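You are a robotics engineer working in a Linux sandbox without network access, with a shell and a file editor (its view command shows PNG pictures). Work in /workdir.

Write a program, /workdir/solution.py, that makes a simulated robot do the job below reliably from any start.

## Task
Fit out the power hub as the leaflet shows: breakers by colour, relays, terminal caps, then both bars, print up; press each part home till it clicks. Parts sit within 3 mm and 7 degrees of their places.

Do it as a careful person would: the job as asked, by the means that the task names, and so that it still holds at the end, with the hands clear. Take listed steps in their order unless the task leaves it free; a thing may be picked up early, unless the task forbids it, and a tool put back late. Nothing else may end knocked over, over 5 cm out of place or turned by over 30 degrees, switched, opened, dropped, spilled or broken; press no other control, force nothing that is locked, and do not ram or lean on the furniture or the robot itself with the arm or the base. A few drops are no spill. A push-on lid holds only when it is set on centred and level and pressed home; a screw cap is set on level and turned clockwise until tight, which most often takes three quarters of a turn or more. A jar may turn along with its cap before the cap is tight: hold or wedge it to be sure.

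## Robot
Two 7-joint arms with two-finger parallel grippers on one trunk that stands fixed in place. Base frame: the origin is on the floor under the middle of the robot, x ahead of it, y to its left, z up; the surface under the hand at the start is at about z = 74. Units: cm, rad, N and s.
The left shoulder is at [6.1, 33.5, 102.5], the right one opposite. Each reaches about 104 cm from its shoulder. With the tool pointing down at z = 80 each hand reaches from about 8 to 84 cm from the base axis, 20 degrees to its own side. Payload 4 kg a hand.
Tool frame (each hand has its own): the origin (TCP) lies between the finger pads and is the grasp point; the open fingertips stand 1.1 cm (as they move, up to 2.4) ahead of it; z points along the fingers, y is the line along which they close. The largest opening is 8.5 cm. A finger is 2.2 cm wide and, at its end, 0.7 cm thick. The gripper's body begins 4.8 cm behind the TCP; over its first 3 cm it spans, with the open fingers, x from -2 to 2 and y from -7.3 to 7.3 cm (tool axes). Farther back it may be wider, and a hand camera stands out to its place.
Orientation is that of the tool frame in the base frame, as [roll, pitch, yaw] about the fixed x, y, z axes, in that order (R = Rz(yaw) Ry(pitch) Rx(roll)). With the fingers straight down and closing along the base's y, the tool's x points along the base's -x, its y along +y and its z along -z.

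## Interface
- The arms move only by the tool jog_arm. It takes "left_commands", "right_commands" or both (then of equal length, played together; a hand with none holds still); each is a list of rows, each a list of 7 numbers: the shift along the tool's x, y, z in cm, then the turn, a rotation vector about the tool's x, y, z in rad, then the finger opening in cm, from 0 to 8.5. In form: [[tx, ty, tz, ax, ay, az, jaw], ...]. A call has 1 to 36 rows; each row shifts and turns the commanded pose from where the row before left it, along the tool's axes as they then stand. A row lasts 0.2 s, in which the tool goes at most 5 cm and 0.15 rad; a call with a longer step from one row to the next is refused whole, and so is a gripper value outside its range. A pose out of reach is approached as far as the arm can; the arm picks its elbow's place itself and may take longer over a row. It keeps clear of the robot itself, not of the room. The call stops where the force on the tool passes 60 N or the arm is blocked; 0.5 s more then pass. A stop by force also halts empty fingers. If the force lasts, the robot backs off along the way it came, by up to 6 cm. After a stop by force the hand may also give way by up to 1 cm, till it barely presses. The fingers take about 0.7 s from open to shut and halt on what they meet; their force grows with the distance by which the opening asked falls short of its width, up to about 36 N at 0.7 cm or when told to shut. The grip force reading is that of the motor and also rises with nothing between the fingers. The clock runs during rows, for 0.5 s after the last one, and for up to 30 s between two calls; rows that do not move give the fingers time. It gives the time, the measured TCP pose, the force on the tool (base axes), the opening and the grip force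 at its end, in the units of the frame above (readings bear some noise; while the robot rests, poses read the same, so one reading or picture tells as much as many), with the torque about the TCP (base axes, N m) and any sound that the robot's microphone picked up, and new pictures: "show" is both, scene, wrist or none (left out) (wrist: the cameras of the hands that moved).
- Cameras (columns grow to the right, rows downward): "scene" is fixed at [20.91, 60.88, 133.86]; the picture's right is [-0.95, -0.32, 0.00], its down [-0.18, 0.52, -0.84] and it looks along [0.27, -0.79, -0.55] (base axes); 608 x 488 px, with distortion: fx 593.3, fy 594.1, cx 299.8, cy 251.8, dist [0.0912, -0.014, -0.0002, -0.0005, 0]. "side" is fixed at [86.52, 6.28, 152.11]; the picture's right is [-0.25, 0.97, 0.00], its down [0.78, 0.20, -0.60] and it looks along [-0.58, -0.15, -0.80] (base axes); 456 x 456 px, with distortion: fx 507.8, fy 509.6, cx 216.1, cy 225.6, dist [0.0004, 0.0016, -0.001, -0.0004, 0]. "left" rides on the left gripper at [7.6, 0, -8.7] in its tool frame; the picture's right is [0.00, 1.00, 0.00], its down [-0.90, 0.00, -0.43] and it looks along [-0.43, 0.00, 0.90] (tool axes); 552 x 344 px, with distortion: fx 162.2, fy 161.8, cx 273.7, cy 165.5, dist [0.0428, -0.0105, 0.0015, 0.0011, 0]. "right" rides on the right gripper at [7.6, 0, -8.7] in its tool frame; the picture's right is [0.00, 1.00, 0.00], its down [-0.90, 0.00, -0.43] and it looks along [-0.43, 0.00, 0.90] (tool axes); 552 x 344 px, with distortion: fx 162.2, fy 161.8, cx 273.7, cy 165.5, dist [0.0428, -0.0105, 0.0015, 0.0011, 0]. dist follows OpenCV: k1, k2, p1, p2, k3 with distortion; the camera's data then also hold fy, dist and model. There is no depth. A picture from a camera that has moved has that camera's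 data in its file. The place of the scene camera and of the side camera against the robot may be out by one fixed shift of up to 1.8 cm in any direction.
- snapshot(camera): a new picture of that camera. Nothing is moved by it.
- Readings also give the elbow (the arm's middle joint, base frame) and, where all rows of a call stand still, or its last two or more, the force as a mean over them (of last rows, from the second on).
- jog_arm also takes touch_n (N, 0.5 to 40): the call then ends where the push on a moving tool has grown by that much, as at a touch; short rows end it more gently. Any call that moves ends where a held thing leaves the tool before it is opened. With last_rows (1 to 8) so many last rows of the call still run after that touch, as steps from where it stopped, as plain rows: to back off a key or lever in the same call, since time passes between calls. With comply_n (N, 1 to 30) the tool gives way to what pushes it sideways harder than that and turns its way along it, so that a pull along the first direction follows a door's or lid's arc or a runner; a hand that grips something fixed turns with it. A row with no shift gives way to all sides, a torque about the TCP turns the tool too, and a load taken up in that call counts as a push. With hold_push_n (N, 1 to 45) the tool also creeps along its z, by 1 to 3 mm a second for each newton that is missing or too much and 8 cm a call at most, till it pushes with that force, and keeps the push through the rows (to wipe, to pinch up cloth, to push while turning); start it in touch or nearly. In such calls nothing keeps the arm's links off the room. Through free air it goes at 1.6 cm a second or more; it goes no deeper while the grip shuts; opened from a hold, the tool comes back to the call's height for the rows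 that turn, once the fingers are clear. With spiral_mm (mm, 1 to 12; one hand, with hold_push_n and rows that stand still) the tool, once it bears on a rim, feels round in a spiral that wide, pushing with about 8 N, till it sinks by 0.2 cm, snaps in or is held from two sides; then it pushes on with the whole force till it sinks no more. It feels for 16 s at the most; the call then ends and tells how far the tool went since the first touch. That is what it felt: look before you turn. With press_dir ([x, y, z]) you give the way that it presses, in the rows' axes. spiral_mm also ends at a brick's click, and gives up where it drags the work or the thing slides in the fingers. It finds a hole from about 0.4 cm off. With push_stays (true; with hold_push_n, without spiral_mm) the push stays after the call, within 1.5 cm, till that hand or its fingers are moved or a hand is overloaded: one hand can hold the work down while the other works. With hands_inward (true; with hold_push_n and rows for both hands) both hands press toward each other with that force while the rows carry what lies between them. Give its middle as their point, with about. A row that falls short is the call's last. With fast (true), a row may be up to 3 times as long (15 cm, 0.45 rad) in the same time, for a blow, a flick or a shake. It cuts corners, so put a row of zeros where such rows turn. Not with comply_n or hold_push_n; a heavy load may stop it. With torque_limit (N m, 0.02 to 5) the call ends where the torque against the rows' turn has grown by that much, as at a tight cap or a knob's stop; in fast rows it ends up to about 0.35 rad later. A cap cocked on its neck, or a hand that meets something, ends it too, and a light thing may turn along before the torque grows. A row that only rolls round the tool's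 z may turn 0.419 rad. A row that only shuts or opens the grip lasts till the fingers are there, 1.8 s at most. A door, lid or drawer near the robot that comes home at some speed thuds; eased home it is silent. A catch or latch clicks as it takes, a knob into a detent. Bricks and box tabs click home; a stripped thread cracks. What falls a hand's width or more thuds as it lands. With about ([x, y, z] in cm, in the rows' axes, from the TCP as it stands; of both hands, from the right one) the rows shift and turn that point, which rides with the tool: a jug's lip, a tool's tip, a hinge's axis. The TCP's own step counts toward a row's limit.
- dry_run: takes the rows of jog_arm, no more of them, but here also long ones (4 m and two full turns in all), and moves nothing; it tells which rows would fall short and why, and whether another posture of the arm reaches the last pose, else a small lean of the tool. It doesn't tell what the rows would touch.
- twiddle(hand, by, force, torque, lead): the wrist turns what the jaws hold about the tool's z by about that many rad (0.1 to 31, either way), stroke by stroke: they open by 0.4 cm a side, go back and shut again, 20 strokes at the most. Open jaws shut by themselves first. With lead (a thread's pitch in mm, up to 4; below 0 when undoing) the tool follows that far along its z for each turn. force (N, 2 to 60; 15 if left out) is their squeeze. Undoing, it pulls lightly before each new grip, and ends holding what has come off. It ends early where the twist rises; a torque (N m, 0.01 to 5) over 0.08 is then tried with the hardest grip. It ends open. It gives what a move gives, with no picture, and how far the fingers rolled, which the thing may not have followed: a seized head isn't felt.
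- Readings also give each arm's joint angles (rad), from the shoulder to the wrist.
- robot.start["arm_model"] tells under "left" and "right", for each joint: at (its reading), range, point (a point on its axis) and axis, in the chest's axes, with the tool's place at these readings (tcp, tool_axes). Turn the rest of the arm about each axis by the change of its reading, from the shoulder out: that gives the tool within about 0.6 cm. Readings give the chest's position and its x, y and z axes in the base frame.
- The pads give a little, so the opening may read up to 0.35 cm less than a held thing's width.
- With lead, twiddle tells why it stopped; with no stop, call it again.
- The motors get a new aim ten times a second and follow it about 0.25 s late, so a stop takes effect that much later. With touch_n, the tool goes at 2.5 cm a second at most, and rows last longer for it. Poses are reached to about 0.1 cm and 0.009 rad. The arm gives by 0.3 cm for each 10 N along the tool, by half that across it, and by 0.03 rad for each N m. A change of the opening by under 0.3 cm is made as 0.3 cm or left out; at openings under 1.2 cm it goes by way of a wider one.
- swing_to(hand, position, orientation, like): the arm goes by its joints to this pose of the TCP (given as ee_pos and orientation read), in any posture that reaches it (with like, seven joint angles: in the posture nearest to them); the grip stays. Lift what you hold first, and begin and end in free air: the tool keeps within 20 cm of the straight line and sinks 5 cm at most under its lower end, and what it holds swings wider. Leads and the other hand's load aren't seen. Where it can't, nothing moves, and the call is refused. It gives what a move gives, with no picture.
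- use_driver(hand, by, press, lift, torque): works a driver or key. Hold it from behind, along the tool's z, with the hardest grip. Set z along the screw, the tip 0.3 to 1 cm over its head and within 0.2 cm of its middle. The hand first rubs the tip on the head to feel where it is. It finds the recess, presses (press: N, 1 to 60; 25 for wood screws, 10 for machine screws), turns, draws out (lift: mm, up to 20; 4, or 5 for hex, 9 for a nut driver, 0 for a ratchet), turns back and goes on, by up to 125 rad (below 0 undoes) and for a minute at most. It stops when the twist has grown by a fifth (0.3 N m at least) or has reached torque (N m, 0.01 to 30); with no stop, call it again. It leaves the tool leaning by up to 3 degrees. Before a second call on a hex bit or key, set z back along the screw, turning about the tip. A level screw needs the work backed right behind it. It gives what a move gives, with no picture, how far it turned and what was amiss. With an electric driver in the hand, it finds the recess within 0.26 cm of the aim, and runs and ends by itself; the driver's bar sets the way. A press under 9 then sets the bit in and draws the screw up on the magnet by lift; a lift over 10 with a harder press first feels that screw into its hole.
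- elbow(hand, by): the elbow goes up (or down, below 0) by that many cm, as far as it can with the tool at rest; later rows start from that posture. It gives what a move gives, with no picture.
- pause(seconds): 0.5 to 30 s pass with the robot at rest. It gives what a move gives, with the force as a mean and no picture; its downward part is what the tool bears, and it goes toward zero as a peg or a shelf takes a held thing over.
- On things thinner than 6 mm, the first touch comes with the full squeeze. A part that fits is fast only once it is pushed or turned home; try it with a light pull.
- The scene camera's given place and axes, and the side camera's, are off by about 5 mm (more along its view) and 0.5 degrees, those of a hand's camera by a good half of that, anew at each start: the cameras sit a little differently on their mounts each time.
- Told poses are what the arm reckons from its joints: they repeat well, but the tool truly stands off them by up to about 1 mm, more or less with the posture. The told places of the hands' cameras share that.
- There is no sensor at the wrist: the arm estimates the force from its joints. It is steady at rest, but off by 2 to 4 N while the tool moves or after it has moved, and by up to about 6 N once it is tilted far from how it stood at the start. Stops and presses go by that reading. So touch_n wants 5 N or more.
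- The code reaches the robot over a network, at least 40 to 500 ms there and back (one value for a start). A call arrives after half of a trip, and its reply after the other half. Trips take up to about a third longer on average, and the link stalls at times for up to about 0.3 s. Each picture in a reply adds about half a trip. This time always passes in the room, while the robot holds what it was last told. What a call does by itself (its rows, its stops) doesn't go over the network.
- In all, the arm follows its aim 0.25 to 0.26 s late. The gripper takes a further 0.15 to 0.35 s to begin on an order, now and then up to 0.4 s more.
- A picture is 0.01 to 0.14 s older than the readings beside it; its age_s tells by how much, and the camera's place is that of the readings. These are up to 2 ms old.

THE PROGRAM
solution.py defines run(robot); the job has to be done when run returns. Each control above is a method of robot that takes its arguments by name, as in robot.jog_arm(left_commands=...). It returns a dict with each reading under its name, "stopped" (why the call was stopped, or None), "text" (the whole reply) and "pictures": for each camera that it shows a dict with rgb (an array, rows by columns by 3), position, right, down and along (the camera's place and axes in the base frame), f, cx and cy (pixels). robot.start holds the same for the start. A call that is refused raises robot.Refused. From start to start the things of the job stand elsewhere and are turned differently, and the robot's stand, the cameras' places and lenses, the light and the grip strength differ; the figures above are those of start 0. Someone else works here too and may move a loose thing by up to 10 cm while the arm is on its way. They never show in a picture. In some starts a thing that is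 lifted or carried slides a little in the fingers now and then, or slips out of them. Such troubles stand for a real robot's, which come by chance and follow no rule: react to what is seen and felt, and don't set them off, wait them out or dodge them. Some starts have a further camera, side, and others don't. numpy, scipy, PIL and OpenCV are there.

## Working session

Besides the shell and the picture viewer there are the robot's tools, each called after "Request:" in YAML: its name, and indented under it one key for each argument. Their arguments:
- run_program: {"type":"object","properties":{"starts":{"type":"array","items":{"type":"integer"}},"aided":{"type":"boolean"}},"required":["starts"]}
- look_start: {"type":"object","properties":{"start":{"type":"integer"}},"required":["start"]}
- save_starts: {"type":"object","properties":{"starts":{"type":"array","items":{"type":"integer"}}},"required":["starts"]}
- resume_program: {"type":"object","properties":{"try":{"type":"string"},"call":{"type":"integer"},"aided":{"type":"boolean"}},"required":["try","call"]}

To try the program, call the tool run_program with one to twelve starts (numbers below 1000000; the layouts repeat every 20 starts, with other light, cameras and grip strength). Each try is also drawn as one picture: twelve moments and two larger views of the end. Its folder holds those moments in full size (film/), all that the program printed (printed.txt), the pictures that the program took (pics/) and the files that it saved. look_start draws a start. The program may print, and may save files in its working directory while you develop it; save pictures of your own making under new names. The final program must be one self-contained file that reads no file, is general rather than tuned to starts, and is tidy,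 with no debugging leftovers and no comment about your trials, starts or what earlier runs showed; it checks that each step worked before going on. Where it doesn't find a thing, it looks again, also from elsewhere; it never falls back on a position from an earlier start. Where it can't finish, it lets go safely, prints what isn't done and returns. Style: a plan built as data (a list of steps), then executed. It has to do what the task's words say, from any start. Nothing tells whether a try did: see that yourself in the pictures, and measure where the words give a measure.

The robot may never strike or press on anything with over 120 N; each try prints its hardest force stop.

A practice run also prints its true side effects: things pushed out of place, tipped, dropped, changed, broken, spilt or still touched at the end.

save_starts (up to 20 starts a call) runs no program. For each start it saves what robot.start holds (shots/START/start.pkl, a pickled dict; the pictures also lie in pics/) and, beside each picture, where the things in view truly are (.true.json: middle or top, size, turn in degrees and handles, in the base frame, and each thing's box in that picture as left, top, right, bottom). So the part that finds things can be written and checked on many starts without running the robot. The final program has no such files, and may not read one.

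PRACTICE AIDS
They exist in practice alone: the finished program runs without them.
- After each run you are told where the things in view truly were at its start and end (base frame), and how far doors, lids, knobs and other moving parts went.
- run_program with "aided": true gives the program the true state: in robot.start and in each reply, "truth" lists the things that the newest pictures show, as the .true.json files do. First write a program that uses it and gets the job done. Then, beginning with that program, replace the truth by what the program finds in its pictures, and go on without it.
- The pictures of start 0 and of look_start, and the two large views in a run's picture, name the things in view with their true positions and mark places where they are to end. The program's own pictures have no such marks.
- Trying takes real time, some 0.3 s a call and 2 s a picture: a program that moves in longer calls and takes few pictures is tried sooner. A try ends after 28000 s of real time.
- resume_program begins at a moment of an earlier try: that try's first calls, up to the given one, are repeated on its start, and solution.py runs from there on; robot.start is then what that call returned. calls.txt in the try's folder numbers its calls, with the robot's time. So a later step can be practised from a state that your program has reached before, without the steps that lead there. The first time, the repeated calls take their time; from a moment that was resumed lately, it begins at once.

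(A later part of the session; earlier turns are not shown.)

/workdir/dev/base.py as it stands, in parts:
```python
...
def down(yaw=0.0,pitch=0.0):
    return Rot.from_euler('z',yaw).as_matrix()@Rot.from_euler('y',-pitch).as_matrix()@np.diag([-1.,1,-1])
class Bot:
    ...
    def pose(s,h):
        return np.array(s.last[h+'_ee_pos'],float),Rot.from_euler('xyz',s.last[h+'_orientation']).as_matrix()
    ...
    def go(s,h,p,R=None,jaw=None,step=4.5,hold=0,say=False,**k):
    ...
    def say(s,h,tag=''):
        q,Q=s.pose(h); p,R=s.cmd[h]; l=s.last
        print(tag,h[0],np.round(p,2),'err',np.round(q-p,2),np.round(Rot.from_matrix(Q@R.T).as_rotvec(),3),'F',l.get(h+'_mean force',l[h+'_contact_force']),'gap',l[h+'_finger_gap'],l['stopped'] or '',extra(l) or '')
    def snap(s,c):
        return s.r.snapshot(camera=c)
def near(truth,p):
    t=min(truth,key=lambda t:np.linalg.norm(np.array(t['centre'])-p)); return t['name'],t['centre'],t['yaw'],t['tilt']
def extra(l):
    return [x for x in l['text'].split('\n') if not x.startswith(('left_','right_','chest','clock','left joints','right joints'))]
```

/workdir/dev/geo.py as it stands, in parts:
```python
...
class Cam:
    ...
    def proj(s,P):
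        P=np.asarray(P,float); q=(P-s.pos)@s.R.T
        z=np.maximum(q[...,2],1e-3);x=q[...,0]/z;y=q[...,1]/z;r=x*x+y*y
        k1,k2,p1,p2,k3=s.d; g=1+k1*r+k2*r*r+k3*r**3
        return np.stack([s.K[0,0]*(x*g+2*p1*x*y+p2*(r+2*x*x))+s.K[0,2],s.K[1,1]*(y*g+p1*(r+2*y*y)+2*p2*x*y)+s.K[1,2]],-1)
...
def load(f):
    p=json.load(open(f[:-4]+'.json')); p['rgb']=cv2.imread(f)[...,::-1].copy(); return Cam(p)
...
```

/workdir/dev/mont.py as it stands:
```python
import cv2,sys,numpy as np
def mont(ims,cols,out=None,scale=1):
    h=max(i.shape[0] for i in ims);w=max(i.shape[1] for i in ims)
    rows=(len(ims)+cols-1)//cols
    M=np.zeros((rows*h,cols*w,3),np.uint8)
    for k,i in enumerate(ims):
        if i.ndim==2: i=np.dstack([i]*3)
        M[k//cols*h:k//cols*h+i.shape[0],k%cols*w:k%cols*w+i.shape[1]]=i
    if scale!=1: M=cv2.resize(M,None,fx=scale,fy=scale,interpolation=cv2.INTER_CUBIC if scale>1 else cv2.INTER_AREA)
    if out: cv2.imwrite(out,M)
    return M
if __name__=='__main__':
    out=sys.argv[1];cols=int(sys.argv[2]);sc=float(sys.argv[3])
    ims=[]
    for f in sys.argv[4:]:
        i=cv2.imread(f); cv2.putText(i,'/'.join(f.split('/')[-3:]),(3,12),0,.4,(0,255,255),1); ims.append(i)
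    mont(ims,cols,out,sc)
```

```bash
cd /workdir; cat dev/base.py > solution.py; cat >> solution.py <<'E'
def run(robot):
    b=Bot(robot); T=robot.start['truth']
    park={'left':[42,22,106],'right':[42,-28,106]}
    H=np.array([52.5,-6.0])
    def find(n,x,y): return min((t for t in T if n in t['name']),key=lambda t:np.hypot(t['centre'][0]-x,t['centre'][1]-y))
    V=[1,-1.4,-3.8,-6.2,-8.6]
    jobs=[('orange',50,17,-3,V[0]),('green',42,17,-3,V[1]),('orange',46,17,-3,V[2]),('yellow',44,-27,-3,V[3]),('green',36,-27,-3,V[4]),
      ('yellow',38,17,3,V[0]),('orange',34,17,3,V[1]),('green',32,-27,3,V[2]),('orange',48,-27,3,V[3]),('yellow',40,-27,3,V[4]),
      ('relay',54,-27,-3,6.2),('relay',55,17,3,6.2),('red',35,9,3,10.35),('black',32,-17,-3,10.35),('bar',41,-8,3,-3.8),('bar',33,-4,-3,-3.8)]
    cur=None
    for n,x,y,u,v in jobs:
        t=find(n,x,y); c=np.array(t['centre']); h='left' if c[1]>0 else 'right'; sg=1 if h=='left' else -1
        o='left' if h=='right' else 'right'
        if h!=cur: b.go(o,b.cmd[o][0]*[1,1,0]+[0,0,92]) if cur else 0; b.go(o,[40,-sg*30,106],down(-sg*0.3)); cur=h
        yaw=np.radians(t['yaw']); top=t['foot_top_z'][1]; foot=t['foot_top_z'][0]
        if n=='bar': gy=yaw; py=-np.pi/2; w=1.6; z=74.15+2.35; rim=80.4; seat=79.6
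        elif n in('red','black'): gy=py=sg*0.0; w=2.2; z=top-1.3+2.35; rim=78.6; seat=77.2
        else: gy=yaw+sg*np.pi/2; py=0; w=2.6 if n=='relay' else 0.9; z=top-0.9+2.35; rim=77.2; seat=76.0
        b.go(h,[c[0],c[1],z+5],down(gy),jaw=w+1.4,hold=2); b.snap(h)
        b.go(h,[c[0],c[1],z],hold=2,step=2)
        b.go(h,[c[0],c[1],z],jaw=0,hold=5); b.say(h,'== '+n+' grip'); b.snap(h)
        b.go(h,[c[0],c[1],z+3],step=1.5); b.go(h,[c[0],c[1],87],hold=1); b.snap(h)
        P=[H[0]+u,H[1]+v]; off=z-foot
        b.go(h,[*P,87],down(py))
        b.go(h,[*P,rim+off+0.8],hold=2); r=b.snap(h); print('  held',near(r['truth'],b.pose(h)[0]-[0,0,3]),b.pose(h)[0])
        log=[]
        for f in np.r_[rim-0.3,rim-.6,np.arange(seat+0.2,seat-2.3,-0.3)]:
            l=b.go(h,[*P,f+off],hold=3,step=.4); log.append(f"{b.pose(h)[0][2]-off:.2f}/{l[h+'_mean force'][2]:.0f}"+('*'+str(extra(l)) if extra(l) else '')+(l['stopped'] or ''))
            if extra(l) or l[h+'_mean force'][2]>44: break
        print('  ',' '.join(log))
        b.go(h,[*P,b.pose(h)[0][2]],hold=2); b.go(h,b.cmd[h][0],jaw=w+.5,hold=3); b.say(h,'  open')
        b.go(h,[*P,88],hold=1,step=2); r=b.snap(h); print('  end',near(r['truth'],[*P,78]))
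    b.go(h,[50,-8,92],down(),jaw=8.5);b.snap(h)
E
```

```text
(no output)
```

Request:
run_program:
  starts: [0]
  aided: true

```text
start 0: the program ran to its end; ended at 486 s after 364 calls; force stops 0; side effects: none; picture: runs/008_start0/film.png
truly, at the start (base frame, cm): relay middle [55.6, 17.1, 76.5], turned 1.0 degrees; relay middle [54.0, -27.3, 76.5], turned 0.0 degrees; orange breaker middle [46.0, 16.9, 76.4], turned 1.0 degrees; green breaker middle [36.4, -27.3, 76.4], turned 0.0 degrees; orange breaker middle [34.0, 16.7, 76.4], turned 1.0 degrees; yellow breaker middle [44.4, -27.3, 76.4], turned 0.0 degrees; green breaker middle [32.4, -27.3, 76.4], turned 0.0 degrees; yellow breaker middle [38.0, 16.8, 76.4], turned 1.0 degrees; orange breaker middle [48.4, -27.3, 76.4], turned 0.0 degrees; green breaker middle [42.0, 16.9, 76.4], turned 1.0 degrees; orange breaker middle [50.0, 17.0, 76.4], turned 1.0 degrees; yellow breaker middle [40.4, -27.3, 76.4], turned 0.0 degrees; black terminal cap middle [32.1, -16.9, 75.0], turned 157.0 degrees; retaining bar middle [33.6, -3.8, 74.5], turned -70.0 degrees; red terminal cap middle [35.6, 9.2, 75.0], turned -86.0 degrees; retaining bar middle [40.9, -8.6, 74.5], turned -97.0 degrees
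truly, at the end (base frame, cm): relay middle [55.6, 0.3, 78.0], turned -90.0 degrees; relay middle [49.5, 0.3, 78.0], turned 90.0 degrees; orange breaker middle [49.5, -9.8, 77.7], turned -90.0 degrees; green breaker middle [49.5, -14.6, 77.8], turned 90.0 degrees; orange breaker middle [55.5, -7.4, 77.7], turned -90.0 degrees; yellow breaker middle [49.5, -12.2, 77.7], turned 90.0 degrees; green breaker middle [55.5, -9.8, 77.7], turned 90.0 degrees; yellow breaker middle [55.5, -5.0, 77.8], turned -89.0 degrees; orange breaker middle [55.5, -12.2, 77.7], turned 90.0 degrees; green breaker middle [49.5, -7.4, 77.8], turned -90.0 degrees; orange breaker middle [49.5, -5.0, 77.8], turned -90.0 degrees; yellow breaker middle [55.5, -14.6, 77.8], turned 90.0 degrees; black terminal cap middle [49.5, 4.3, 78.2], turned 157.0 degrees; retaining bar middle [49.5, -9.8, 80.0], turned -90.0 degrees; red terminal cap middle [55.5, 4.3, 78.2], turned -86.0 degrees; retaining bar middle [55.5, -9.8, 80.0], turned -90.0 degrees
.003] F [1.56, 0.23, 1.6] gap 2.59  
  held ('relay', [49.5, 0.2, 79.9], 90.0, 0) [49.44  0.24 82.94]
   76.72/3 76.58/4 76.34/10 76.25/14 76.16/17 75.99/18 75.89/23 75.83/28*['heard: snap']
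  open r [49.5   0.2  80.98] err [-0.05  0.29  0.  ] [-0.014 -0.007  0.002] F [1.99, 4.31, 0.89] gap 3.03  
  end ('relay', [49.5, 0.3, 77.9], 90.0, 2)
== relay grip l [55.6  17.1  79.85] err [-0.02 -0.07 -0.34] [-0.     0.004  0.   ] F [-0.36, -0.95, 2.08] gap 2.59  
  held ('relay', [55.5, 0.1, 79.8], -90.0, 0) [55.41  0.17 82.77]
   76.61/5 76.60/9 76.57/15 76.19/13 76.18/17 76.13/21 76.05/25 76.03/29 75.90/32 75.86/37 75.81/40
  open l [55.5   0.2  80.96] err [-0.03  0.37 -0.02] [-0.012 -0.     0.002] F [-0.74, 1.86, 2.09] gap 3.03  
  end ('relay', [55.5, 0.3, 78.0], -90.0, 2)
== red grip l [35.6   9.2  77.05] err [-0.1 -0.1 -0.4] [-0.004  0.003  0.002] F [-0.27, 0.36, 1.24] gap 2.18  
  held ('red terminal cap', [55.5, 4.3, 80.5], -86.0, 0) [55.4   4.3  82.12]
   77.94/2 77.62/2 77.05/2 76.91/4 76.90/9 76.89/14 76.80/18*['heard: snap']
  open l [55.5   4.35 79.85] err [-0.13 -0.01 -0.01] [ 0.002 -0.    -0.   ] F [-1.01, 0.2, 0.69] gap 2.66  
  end ('red terminal cap', [55.5, 4.3, 78.2], -86.0, 0)
== black grip r [ 32.1  -16.9   77.05] err [-0.03 -0.02 -0.22] [0.    0.003 0.002] F [1.87, 1.6, 1.9] gap 2.15  
  held ('black terminal cap', [49.5, 4.4, 80.3], 157.0, 0) [49.42  4.43 82.16]
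   78.02/2 77.71/-1 77.12/1 77.09/6 77.08/11 76.98/15*['heard: snap']
  open r [49.5   4.35 80.03] err [-0.07  0.02  0.02] [ 0.     0.003 -0.001] F [0.62, 0.21, 0.5] gap 2.66  
  end ('black terminal cap', [49.5, 4.3, 78.2], 157.0, 0)
== bar grip r [40.9 -8.6 76.5] err [-0.08  0.16 -0.06] [-0.002  0.001 -0.001] F [-0.02, -0.49, 6.25] gap 1.59  
  held ('retaining bar', [55.5, -9.8, 81.4], -90.0, 0) [55.46 -9.7  83.38]
   79.73/2 79.56/4 79.56/4 79.55/10 79.54/15 79.54/20 79.53/24 79.45/29*['heard: snap']
  open r [55.5  -9.8  81.95] err [ 0.01  0.13 -0.01] [-0.002 -0.002  0.002] F [1.27, 0.2, 2.57] gap 2.07  
  end ('green breaker', [55.5, -9.8, 77.7], 90.0, 0)
== bar grip r [33.6 -3.8 76.5] err [ 0.01  0.09 -0.07] [ 0.001 -0.001  0.003] F [1.27, 1.79, 5.62] gap 1.59  
  held ('retaining bar', [49.5, -9.8, 81.4], -90.0, 0) [49.55 -9.67 83.38]
   79.78/0 79.55/4 79.55/5 79.55/8 79.54/14 79.54/20 79.53/26 79.42/30*['heard: snap']
  open r [49.5  -9.8  81.92] err [0.01 0.09 0.  ] [0.001 0.002 0.   ] F [0.91, 0.17, 2.05] gap 2.07  
  end ('orange breaker', [49.5, -9.8, 77.7], -90.0, 0)
```

```bash
cd /workdir; d=$(ls -d runs/* | tail -1); cat $d/printed.txt | sed 's/\[-\?0\.[0-9 .-]*\] F/F/' | cut -c1-170
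```

```text
== orange grip l [50.   17.   79.55] err [ 0.02 -0.04 -0.05] F [-0.78, 0.43, 0.7] gap 0.89  
  held ('orange breaker', [49.6, -5.1, 79.7], -90.0, 0) [49.49 -5.04 82.76]
   76.87/3 76.55/1 76.12/2 76.07/6 76.06/9 76.05/14 76.04/19 76.03/24 75.99/28*['heard: snap']
  open l [49.5  -5.   80.84] err [-0.04 -0.3   0.04] F [-0.47, -2.52, 3.17] gap 1.33  ['heard: pop']
  end ('orange breaker', [49.5, -5.0, 77.8], -90.0, 0)
== green grip l [42.   16.9  79.55] err [-0.04 -0.06 -0.12] [ 0.    -0.002 -0.002] F [-1.03, -0.82, 3.08] gap 0.89  
  held ('green breaker', [49.5, -7.5, 79.7], -90.0, 0) [49.42 -7.5  82.71]
   77.09/7 77.09/11 77.08/17 77.07/21 77.07/26 77.08/30 77.07/34 77.06/39 77.05/43 77.05/47
  open l [49.5 -7.4 81.9] err [ 0.   -0.09 -0.12] F [-0.87, -0.26, 0.72] gap 1.41  
  end ('green breaker', [49.5, -7.4, 77.8], -91.0, 0)
== orange grip l [46.   16.9  79.55] err [-0.05 -0.07 -0.19] F [-0.5, 0.17, 1.9] gap 0.89  
  held ('orange breaker', [49.6, -9.9, 79.7], -90.0, 0) [49.5  -9.89 82.64]
   76.74/3 76.74/8 75.93/2 75.93/5 75.92/10 75.91/14 75.81/19*['heard: snap']
  open l [49.5  -9.8  80.66] err [-0.12  0.02  0.  ] F [0.05, -0.52, 1.54] gap 1.41  
  end ('orange breaker', [49.5, -9.8, 77.7], -90.0, 0)
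== yellow grip r [ 44.4  -27.3   79.55] err [-0.07 -0.03 -0.08] [ 0.002 -0.     0.004] F [0.45, 0.81, 0.97] gap 0.89  
  held ('yellow breaker', [49.4, -12.2, 79.7], 90.0, 0) [ 49.48 -12.25  82.79]
   76.88/1 76.56/-0 76.11/2 76.07/4 75.95/9*['heard: snap']
  open r [ 49.5 -12.2  80.8] err [-0.05 -0.06 -0.08] F [0.61, -0.04, 0.9] gap 1.37  
  end ('yellow breaker', [49.5, -12.2, 77.7], 90.0, 0)
== green grip r [ 36.4  -27.3   79.55] err [-0.07 -0.01 -0.09] F [1.57, -0.79, 0.93] gap 0.89  
  held ('green breaker', [49.4, -14.6, 79.7], 90.0, 0) [ 49.41 -14.62  82.74]
   76.78/0 76.50/2 76.19/3 76.11/8 76.07/12 76.02/18 76.01/23 75.95/28*['heard: snap']
  open r [ 49.5 -14.6  80.8] err [-0.04  0.2   0.03] [ 0.004 -0.004 -0.002] F [3.48, 3.78, 3.03] gap 1.37  ['heard: pop']
  end ('green breaker', [49.5, -14.6, 77.8], 90.0, 0)
== yellow grip l [38.   16.8  79.55] err [-0.05 -0.08 -0.25] [ 0.002 -0.004 -0.002] F [-1.02, 0.6, 1.81] gap 0.89  
  held ('yellow breaker', [55.6, -5.0, 79.7], -90.0, 0) [55.46 -5.   82.57]
   76.67/2 76.36/1 76.06/3 76.02/7 76.00/12 75.79/13*['heard: snap']
  open l [55.5  -5.   80.64] err [-0.11 -0.31  0.  ] [ 0.011 -0.002 -0.004] F [0.16, -4.79, 0.45] gap 1.33  ['heard: pop']
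  end ('yellow breaker', [55.5, -5.0, 77.8], -90.0, 0)
== orange grip l [34.   16.7  79.55] err [-0.08 -0.04 -0.24] [ 0.004  0.002 -0.002] F [-1.16, 0.64, 1.17] gap 0.89  
  held ('orange breaker', [55.6, -7.5, 79.7], -90.0, 0) [55.52 -7.45 82.58]
   76.66/2 76.66/8 75.74/5*['heard: snap']
  open l [55.5  -7.4  80.59] err [-0.13  0.05  0.  ] [ 0.    -0.002  0.002] F [-2.94, -0.23, 1.78] gap 1.37  
  end ('orange breaker', [55.5, -7.4, 77.7], -90.0, 0)
== green grip r [ 32.4  -27.3   79.55] err [-0.1   0.03 -0.16] F [1.03, 1.61, 1.54] gap 0.89  
  held ('green breaker', [55.5, -9.8, 79.7], 90.0, 0) [55.42 -9.84 82.66]
   76.68/1 76.37/0 75.98/2 75.94/7 75.84/8*['heard: snap']
  open r [55.5  -9.8  80.69] err [-0.04 -0.03 -0.19] [ 0.001  0.002 -0.004] F [0.36, 0.12, 2.16] gap 1.37  
  end ('green breaker', [55.5, -9.8, 77.7], 90.0, 0)
== orange grip r [ 48.4  -27.3   79.55] err [-0.07  0.01 -0.26] F [1.89, 0.83, 1.92] gap 0.89  
  held ('orange breaker', [55.4, -12.2, 79.7], 90.0, 0) [ 55.39 -12.16  82.54]
   76.65/-0 76.33/0 75.93/1 75.73/2*['heard: snap']
  open r [ 55.5  -12.2   80.58] err [-0.03 -0.03  0.02] [ 0.    -0.002 -0.002] F [0.56, -1.39, 0.92] gap 1.37  
  end ('orange breaker', [55.5, -12.2, 77.7], 90.0, 0)
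== yellow grip r [ 40.4  -27.3   79.55] err [-0.04 -0.01 -0.22] F [1.88, 1.07, 1.11] gap 0.89  
  held ('yellow breaker', [55.5, -14.6, 79.7], 90.0, 0) [ 55.47 -14.6   82.57]
   76.62/1 76.33/1 76.09/4 76.04/9 76.00/13 75.84/15*['heard: snap']
  open r [ 55.5  -14.6   80.69] err [ 0.    0.3  -0.02] F [0.92, 2.11, 1.37] gap 1.26  
  end ('yellow breaker', [55.5, -14.6, 77.8], 90.0, 0)
== relay grip r [ 54.   -27.3   79.85] err [-0.01  0.05 -0.23] F [1.56, 0.23, 1.6] gap 2.59  
  held ('relay', [49.5, 0.2, 79.9], 90.0, 0) [49.44  0.24 82.94]
   76.72/3 76.58/4 76.34/10 76.25/14 76.16/17 75.99/18 75.89/23 75.83/28*['heard: snap']
  open r [49.5   0.2  80.98] err [-0.05  0.29  0.  ] F [1.99, 4.31, 0.89] gap 3.03  
  end ('relay', [49.5, 0.3, 77.9], 90.0, 2)
== relay grip l [55.6  17.1  79.85] err [-0.02 -0.07 -0.34] F [-0.36, -0.95, 2.08] gap 2.59  
  held ('relay', [55.5, 0.1, 79.8], -90.0, 0) [55.41  0.17 82.77]
   76.61/5 76.60/9 76.57/15 76.19/13 76.18/17 76.13/21 76.05/25 76.03/29 75.90/32 75.86/37 75.81/40
  open l [55.5   0.2  80.96] err [-0.03  0.37 -0.02] F [-0.74, 1.86, 2.09] gap 3.03  
  end ('relay', [55.5, 0.3, 78.0], -90.0, 2)
== red grip l [35.6   9.2  77.05] err [-0.1 -0.1 -0.4] F [-0.27, 0.36, 1.24] gap 2.18  
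  held ('red terminal cap', [55.5, 4.3, 80.5], -86.0, 0) [55.4   4.3  82.12]
   77.94/2 77.62/2 77.05/2 76.91/4 76.90/9 76.89/14 76.80/18*['heard: snap']
  open l [55.5   4.35 79.85] err [-0.13 -0.01 -0.01] [ 0.002 -0.    -0.   ] F [-1.01, 0.2, 0.69] gap 2.66  
  end ('red terminal cap', [55.5, 4.3, 78.2], -86.0, 0)
== black grip r [ 32.1  -16.9   77.05] err [-0.03 -0.02 -0.22] F [1.87, 1.6, 1.9] gap 2.15  
  held ('black terminal cap', [49.5, 4.4, 80.3], 157.0, 0) [49.42  4.43 82.16]
   78.02/2 77.71/-1 77.12/1 77.09/6 77.08/11 76.98/15*['heard: snap']
  open r [49.5   4.35 80.03] err [-0.07  0.02  0.02] [ 0.     0.003 -0.001] F [0.62, 0.21, 0.5] gap 2.66  
  end ('black terminal cap', [49.5, 4.3, 78.2], 157.0, 0)
== bar grip r [40.9 -8.6 76.5] err [-0.08  0.16 -0.06] F [-0.02, -0.49, 6.25] gap 1.59  
  held ('retaining bar', [55.5, -9.8, 81.4], -90.0, 0) [55.46 -9.7  83.38]
   79.73/2 79.56/4 79.56/4 79.55/10 79.54/15 79.54/20 79.53/24 79.45/29*['heard: snap']
  open r [55.5  -9.8  81.95] err [ 0.01  0.13 -0.01] F [1.27, 0.2, 2.57] gap 2.07  
  end ('green breaker', [55.5, -9.8, 77.7], 90.0, 0)
== bar grip r [33.6 -3.8 76.5] err [ 0.01  0.09 -0.07] [ 0.001 -0.001  0.003] F [1.27, 1.79, 5.62] gap 1.59  
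  held ('retaining bar', [49.5, -9.8, 81.4], -90.0, 0) [49.55 -9.67 83.38]
   79.78/0 79.55/4 79.55/5 79.55/8 79.54/14 79.54/20 79.53/26 79.42/30*['heard: snap']
  open r [49.5  -9.8  81.92] err [0.01 0.09 0.  ] F [0.91, 0.17, 2.05] gap 2.07  
  end ('orange breaker', [49.5, -9.8, 77.7], -90.0, 0)
```

```bash
cd /workdir/dev; cat > show.py <<'E'
import glob,cv2,numpy as np
from mont import mont
f=sorted(x for x in glob.glob('../runs/008_start0/pics/*.png') if not x.split('/')[-1].startswith('000'))
print(len(f))
ims=[]
for j in (0,3,10,12,13,14):
    for k in (0,1,2,3):
        i=cv2.imread(f[j*5+k]); i=cv2.resize(i[110:250,195:355],None,fx=2.5,fy=2.5,interpolation=cv2.INTER_CUBIC); ims.append(i)
mont(ims[:12],4,'../v/a.png');mont(ims[12:],4,'../v/b.png')
E
python3 show.py
```

```text
81
```

View /workdir/v/a.png

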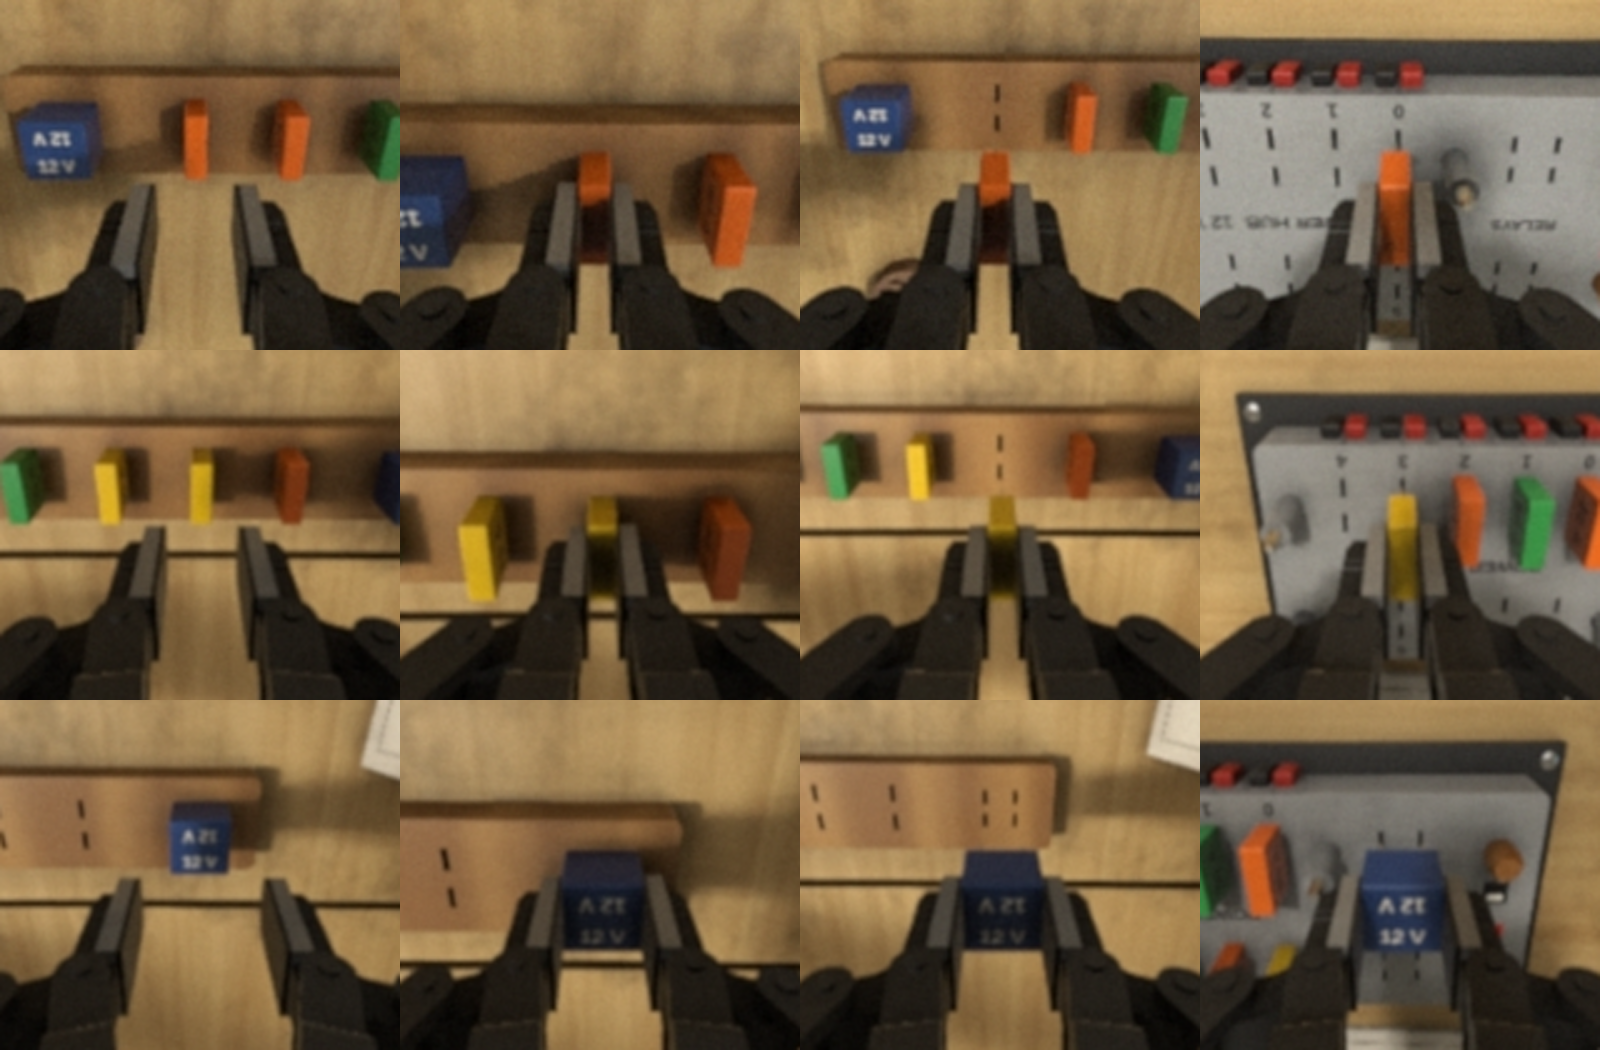

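View /workdir/v/b.png

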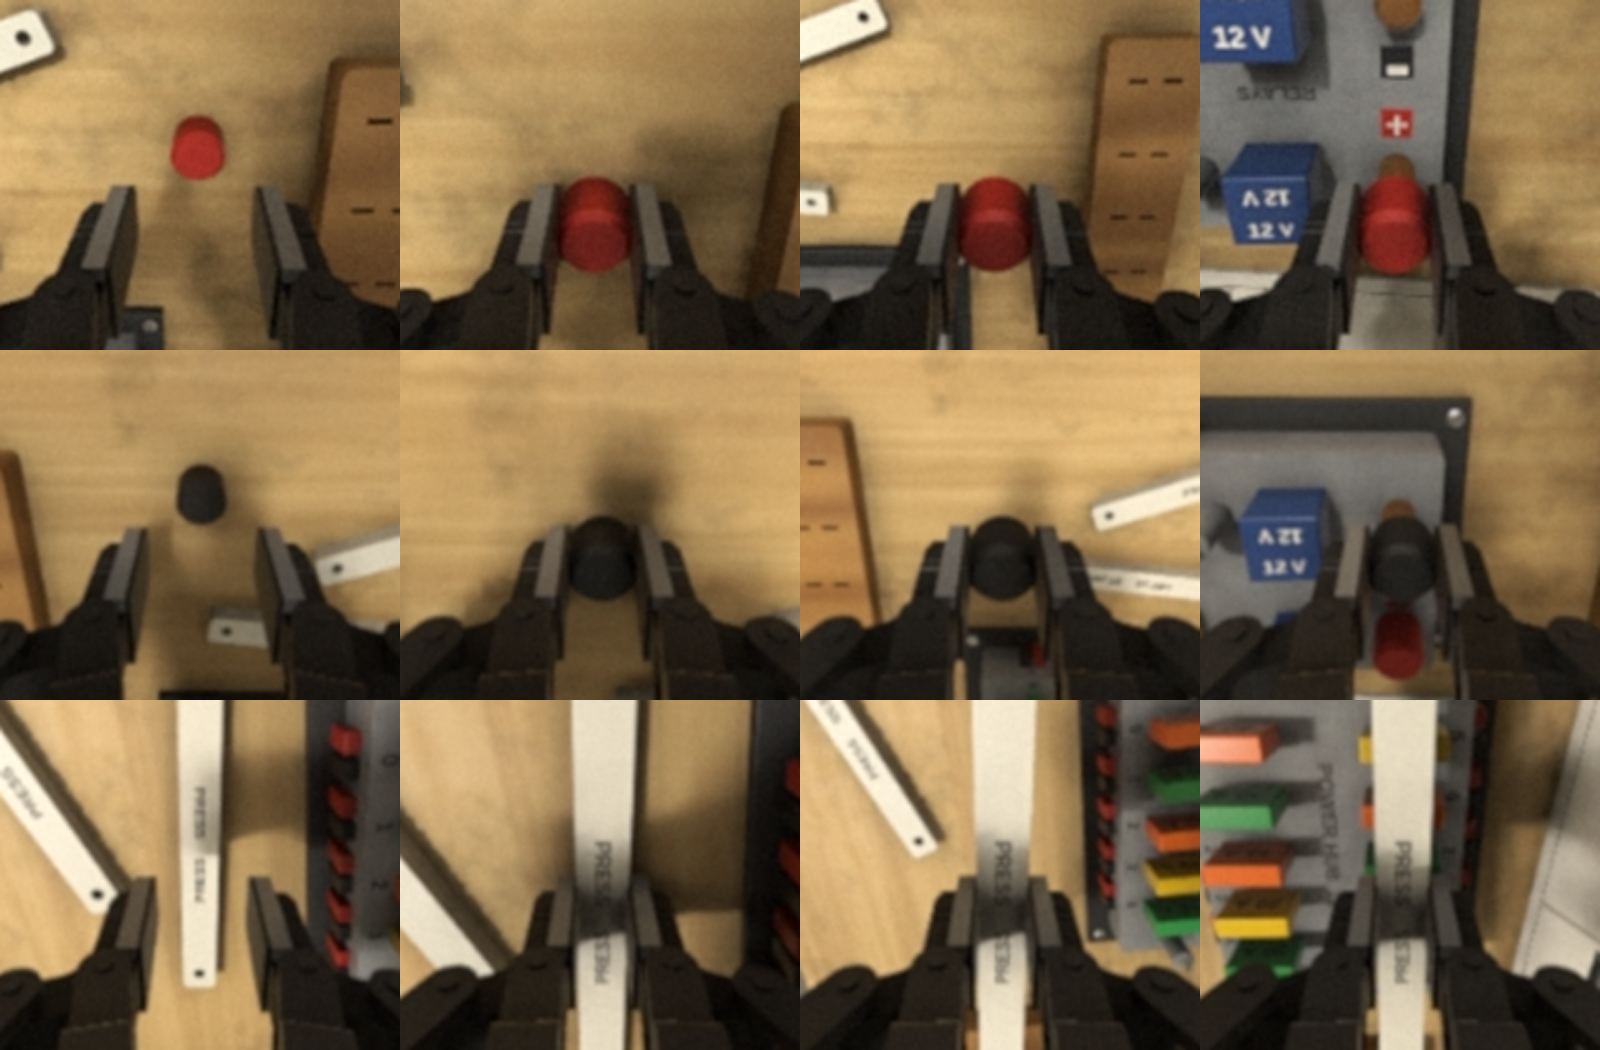

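```bash
cd /workdir/dev; cat > col.py <<'E'
from geo import *
import collections
H=pickle.load(open('hubs.pkl','rb'))
H={s:(round((h[0]-2.5)/5)*5+2.5,round((h[1]+1)/5)*5-1) for s,h in H.items()}; print(H); pickle.dump(H,open('hubs_true.pkl','wb'))
S=collections.defaultdict(list)
def samp(c,P):
    uv=c.proj(P)
    if not(2<uv[0]<548 and 2<uv[1]<186): return None
    return cv2.getRectSubPix(c.rgb.astype(np.float32),(1,1),tuple(map(float,uv)))[0,0]
for s in range(20):
    P=pickle.load(open(f'../shots/{s}/start.pkl','rb'))['pictures']
    for k in ('left','right'):
        c=Cam(P[k]); T=json.load(open(f'../shots/{s}/pics/000_{k}.true.json'))['things']
        g=[samp(c,[H[s][0]+u,H[s][1]+v,77.2]) for u in (-4.5,-1) for v in (-7.5,-5,-2.5,0,8)]; g=[x for x in g if x is not None]
        if len(g)<3: continue
        g=np.median(g,0); S['hub raw'].append(g/128)
        for t in T:
            p=np.array(t['centre']); 
            if 'bar' in t['name']: a=np.radians(t['yaw']); p=p+[4.5*np.cos(a),4.5*np.sin(a),.5]
            else: p[2]+=0.6 if 'cap' not in t['name'] else 0
            uv=c.proj(p)
            if 'breaker' in t['name']:
                u,v=np.round(uv).astype(int)
                if not(4<u<546 and 4<v<186): continue
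                w=c.rgb[v-2:v+3,u-2:u+3].reshape(-1,3).astype(float)/g; x=w[np.argmax((w.max(1)-w.min(1))/w.max(1) if 'green' not in t['name'] else w[:,1]/w[:,0])]*g
            else: x=samp(c,p)
            if x is not None: S[t['name']].append(x/g)
        for u,v in [(-20,14),(-22,-14),(-8,14),(-12,-16)]:
            x=samp(c,[H[s][0]+u,H[s][1]+v,74]); 
            if x is not None: S['table'].append(x/g)
        B=sorted([t['centre'] for t in T if 'breaker' in t['name'] and t['centre'][1]*(1 if k=='left' else -1)>0])
        for a,b in zip(B,B[1:]):
            x=samp(c,(np.array(a)+b)/2-[0,0,.5]); 
            if x is not None: S['rack'].append(x/g)
for n,x in S.items():
    x=np.array(x); hsv=cv2.cvtColor(x[None].astype(np.float32),cv2.COLOR_RGB2HSV)[0]; h=(hsv[:,0]+60)%360-60
    q=lambda a:np.percentile(a,[2,10,50,90,98]).round(2).tolist()
    print(f'{n:20s}',len(x),'H',np.percentile(h,[2,10,50,90,98]).round().tolist(),'S',q(hsv[:,1].astype(float)),'V',q(hsv[:,2].astype(float)))
E
python3 col.py
```

```text
{0: (52.5, -6), 1: (52.5, -1), 2: (52.5, -6), 3: (52.5, 4), 4: (52.5, 4), 5: (57.5, -6), 6: (62.5, -1), 7: (62.5, -6), 8: (67.5, -1), 9: (62.5, -1), 10: (52.5, -1), 11: (57.5, 4), 12: (57.5, -6), 13: (52.5, -6), 14: (62.5, -6), 15: (52.5, 4), 16: (72.5, -6), 17: (67.5, -6), 18: (62.5, -6), 19: (62.5, 4)}
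hub raw              36 H [21.0, 36.0, 45.0, 90.0, 168.0] S [0.03, 0.03, 0.09, 0.13, 0.17] V [0.9, 0.94, 1.12, 1.27, 1.36]
relay                49 H [222.0, 223.0, 225.0, 227.0, 229.0] S [0.29, 0.31, 0.44, 0.51, 0.55] V [0.39, 0.45, 0.75, 0.94, 1.0]
orange breaker       132 H [20.0, 21.0, 22.0, 23.0, 24.0] S [0.77, 0.81, 0.92, 1.0, 1.0] V [0.56, 0.68, 0.89, 1.37, 1.47]
green breaker        105 H [106.0, 112.0, 128.0, 131.0, 132.0] S [0.41, 0.48, 0.54, 0.59, 0.66] V [0.46, 0.58, 0.96, 1.05, 1.11]
yellow breaker       107 H [41.0, 41.0, 44.0, 46.0, 48.0] S [0.75, 0.78, 0.9, 1.0, 1.0] V [0.61, 0.73, 0.97, 1.46, 1.58]
black terminal cap   32 H [-22.0, -4.0, 24.0, 37.0, 54.0] S [0.02, 0.03, 0.07, 0.25, 0.28] V [0.23, 0.26, 0.38, 0.47, 0.55]
retaining bar        71 H [31.0, 36.0, 41.0, 50.0, 103.0] S [0.02, 0.07, 0.08, 0.1, 0.11] V [1.36, 1.46, 1.58, 1.67, 1.7]
red terminal cap     34 H [2.0, 3.0, 3.0, 5.0, 7.0] S [0.65, 0.66, 0.71, 0.75, 0.84] V [0.66, 0.88, 1.11, 1.23, 1.39]
table                140 H [33.0, 35.0, 36.0, 38.0, 42.0] S [0.29, 0.39, 0.43, 0.45, 0.48] V [0.75, 1.04, 1.23, 1.46, 1.53]
rack                 143 H [26.0, 27.0, 29.0, 31.0, 33.0] S [0.43, 0.47, 0.54, 0.6, 0.66] V [0.58, 0.66, 0.83, 1.0, 1.06]
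```

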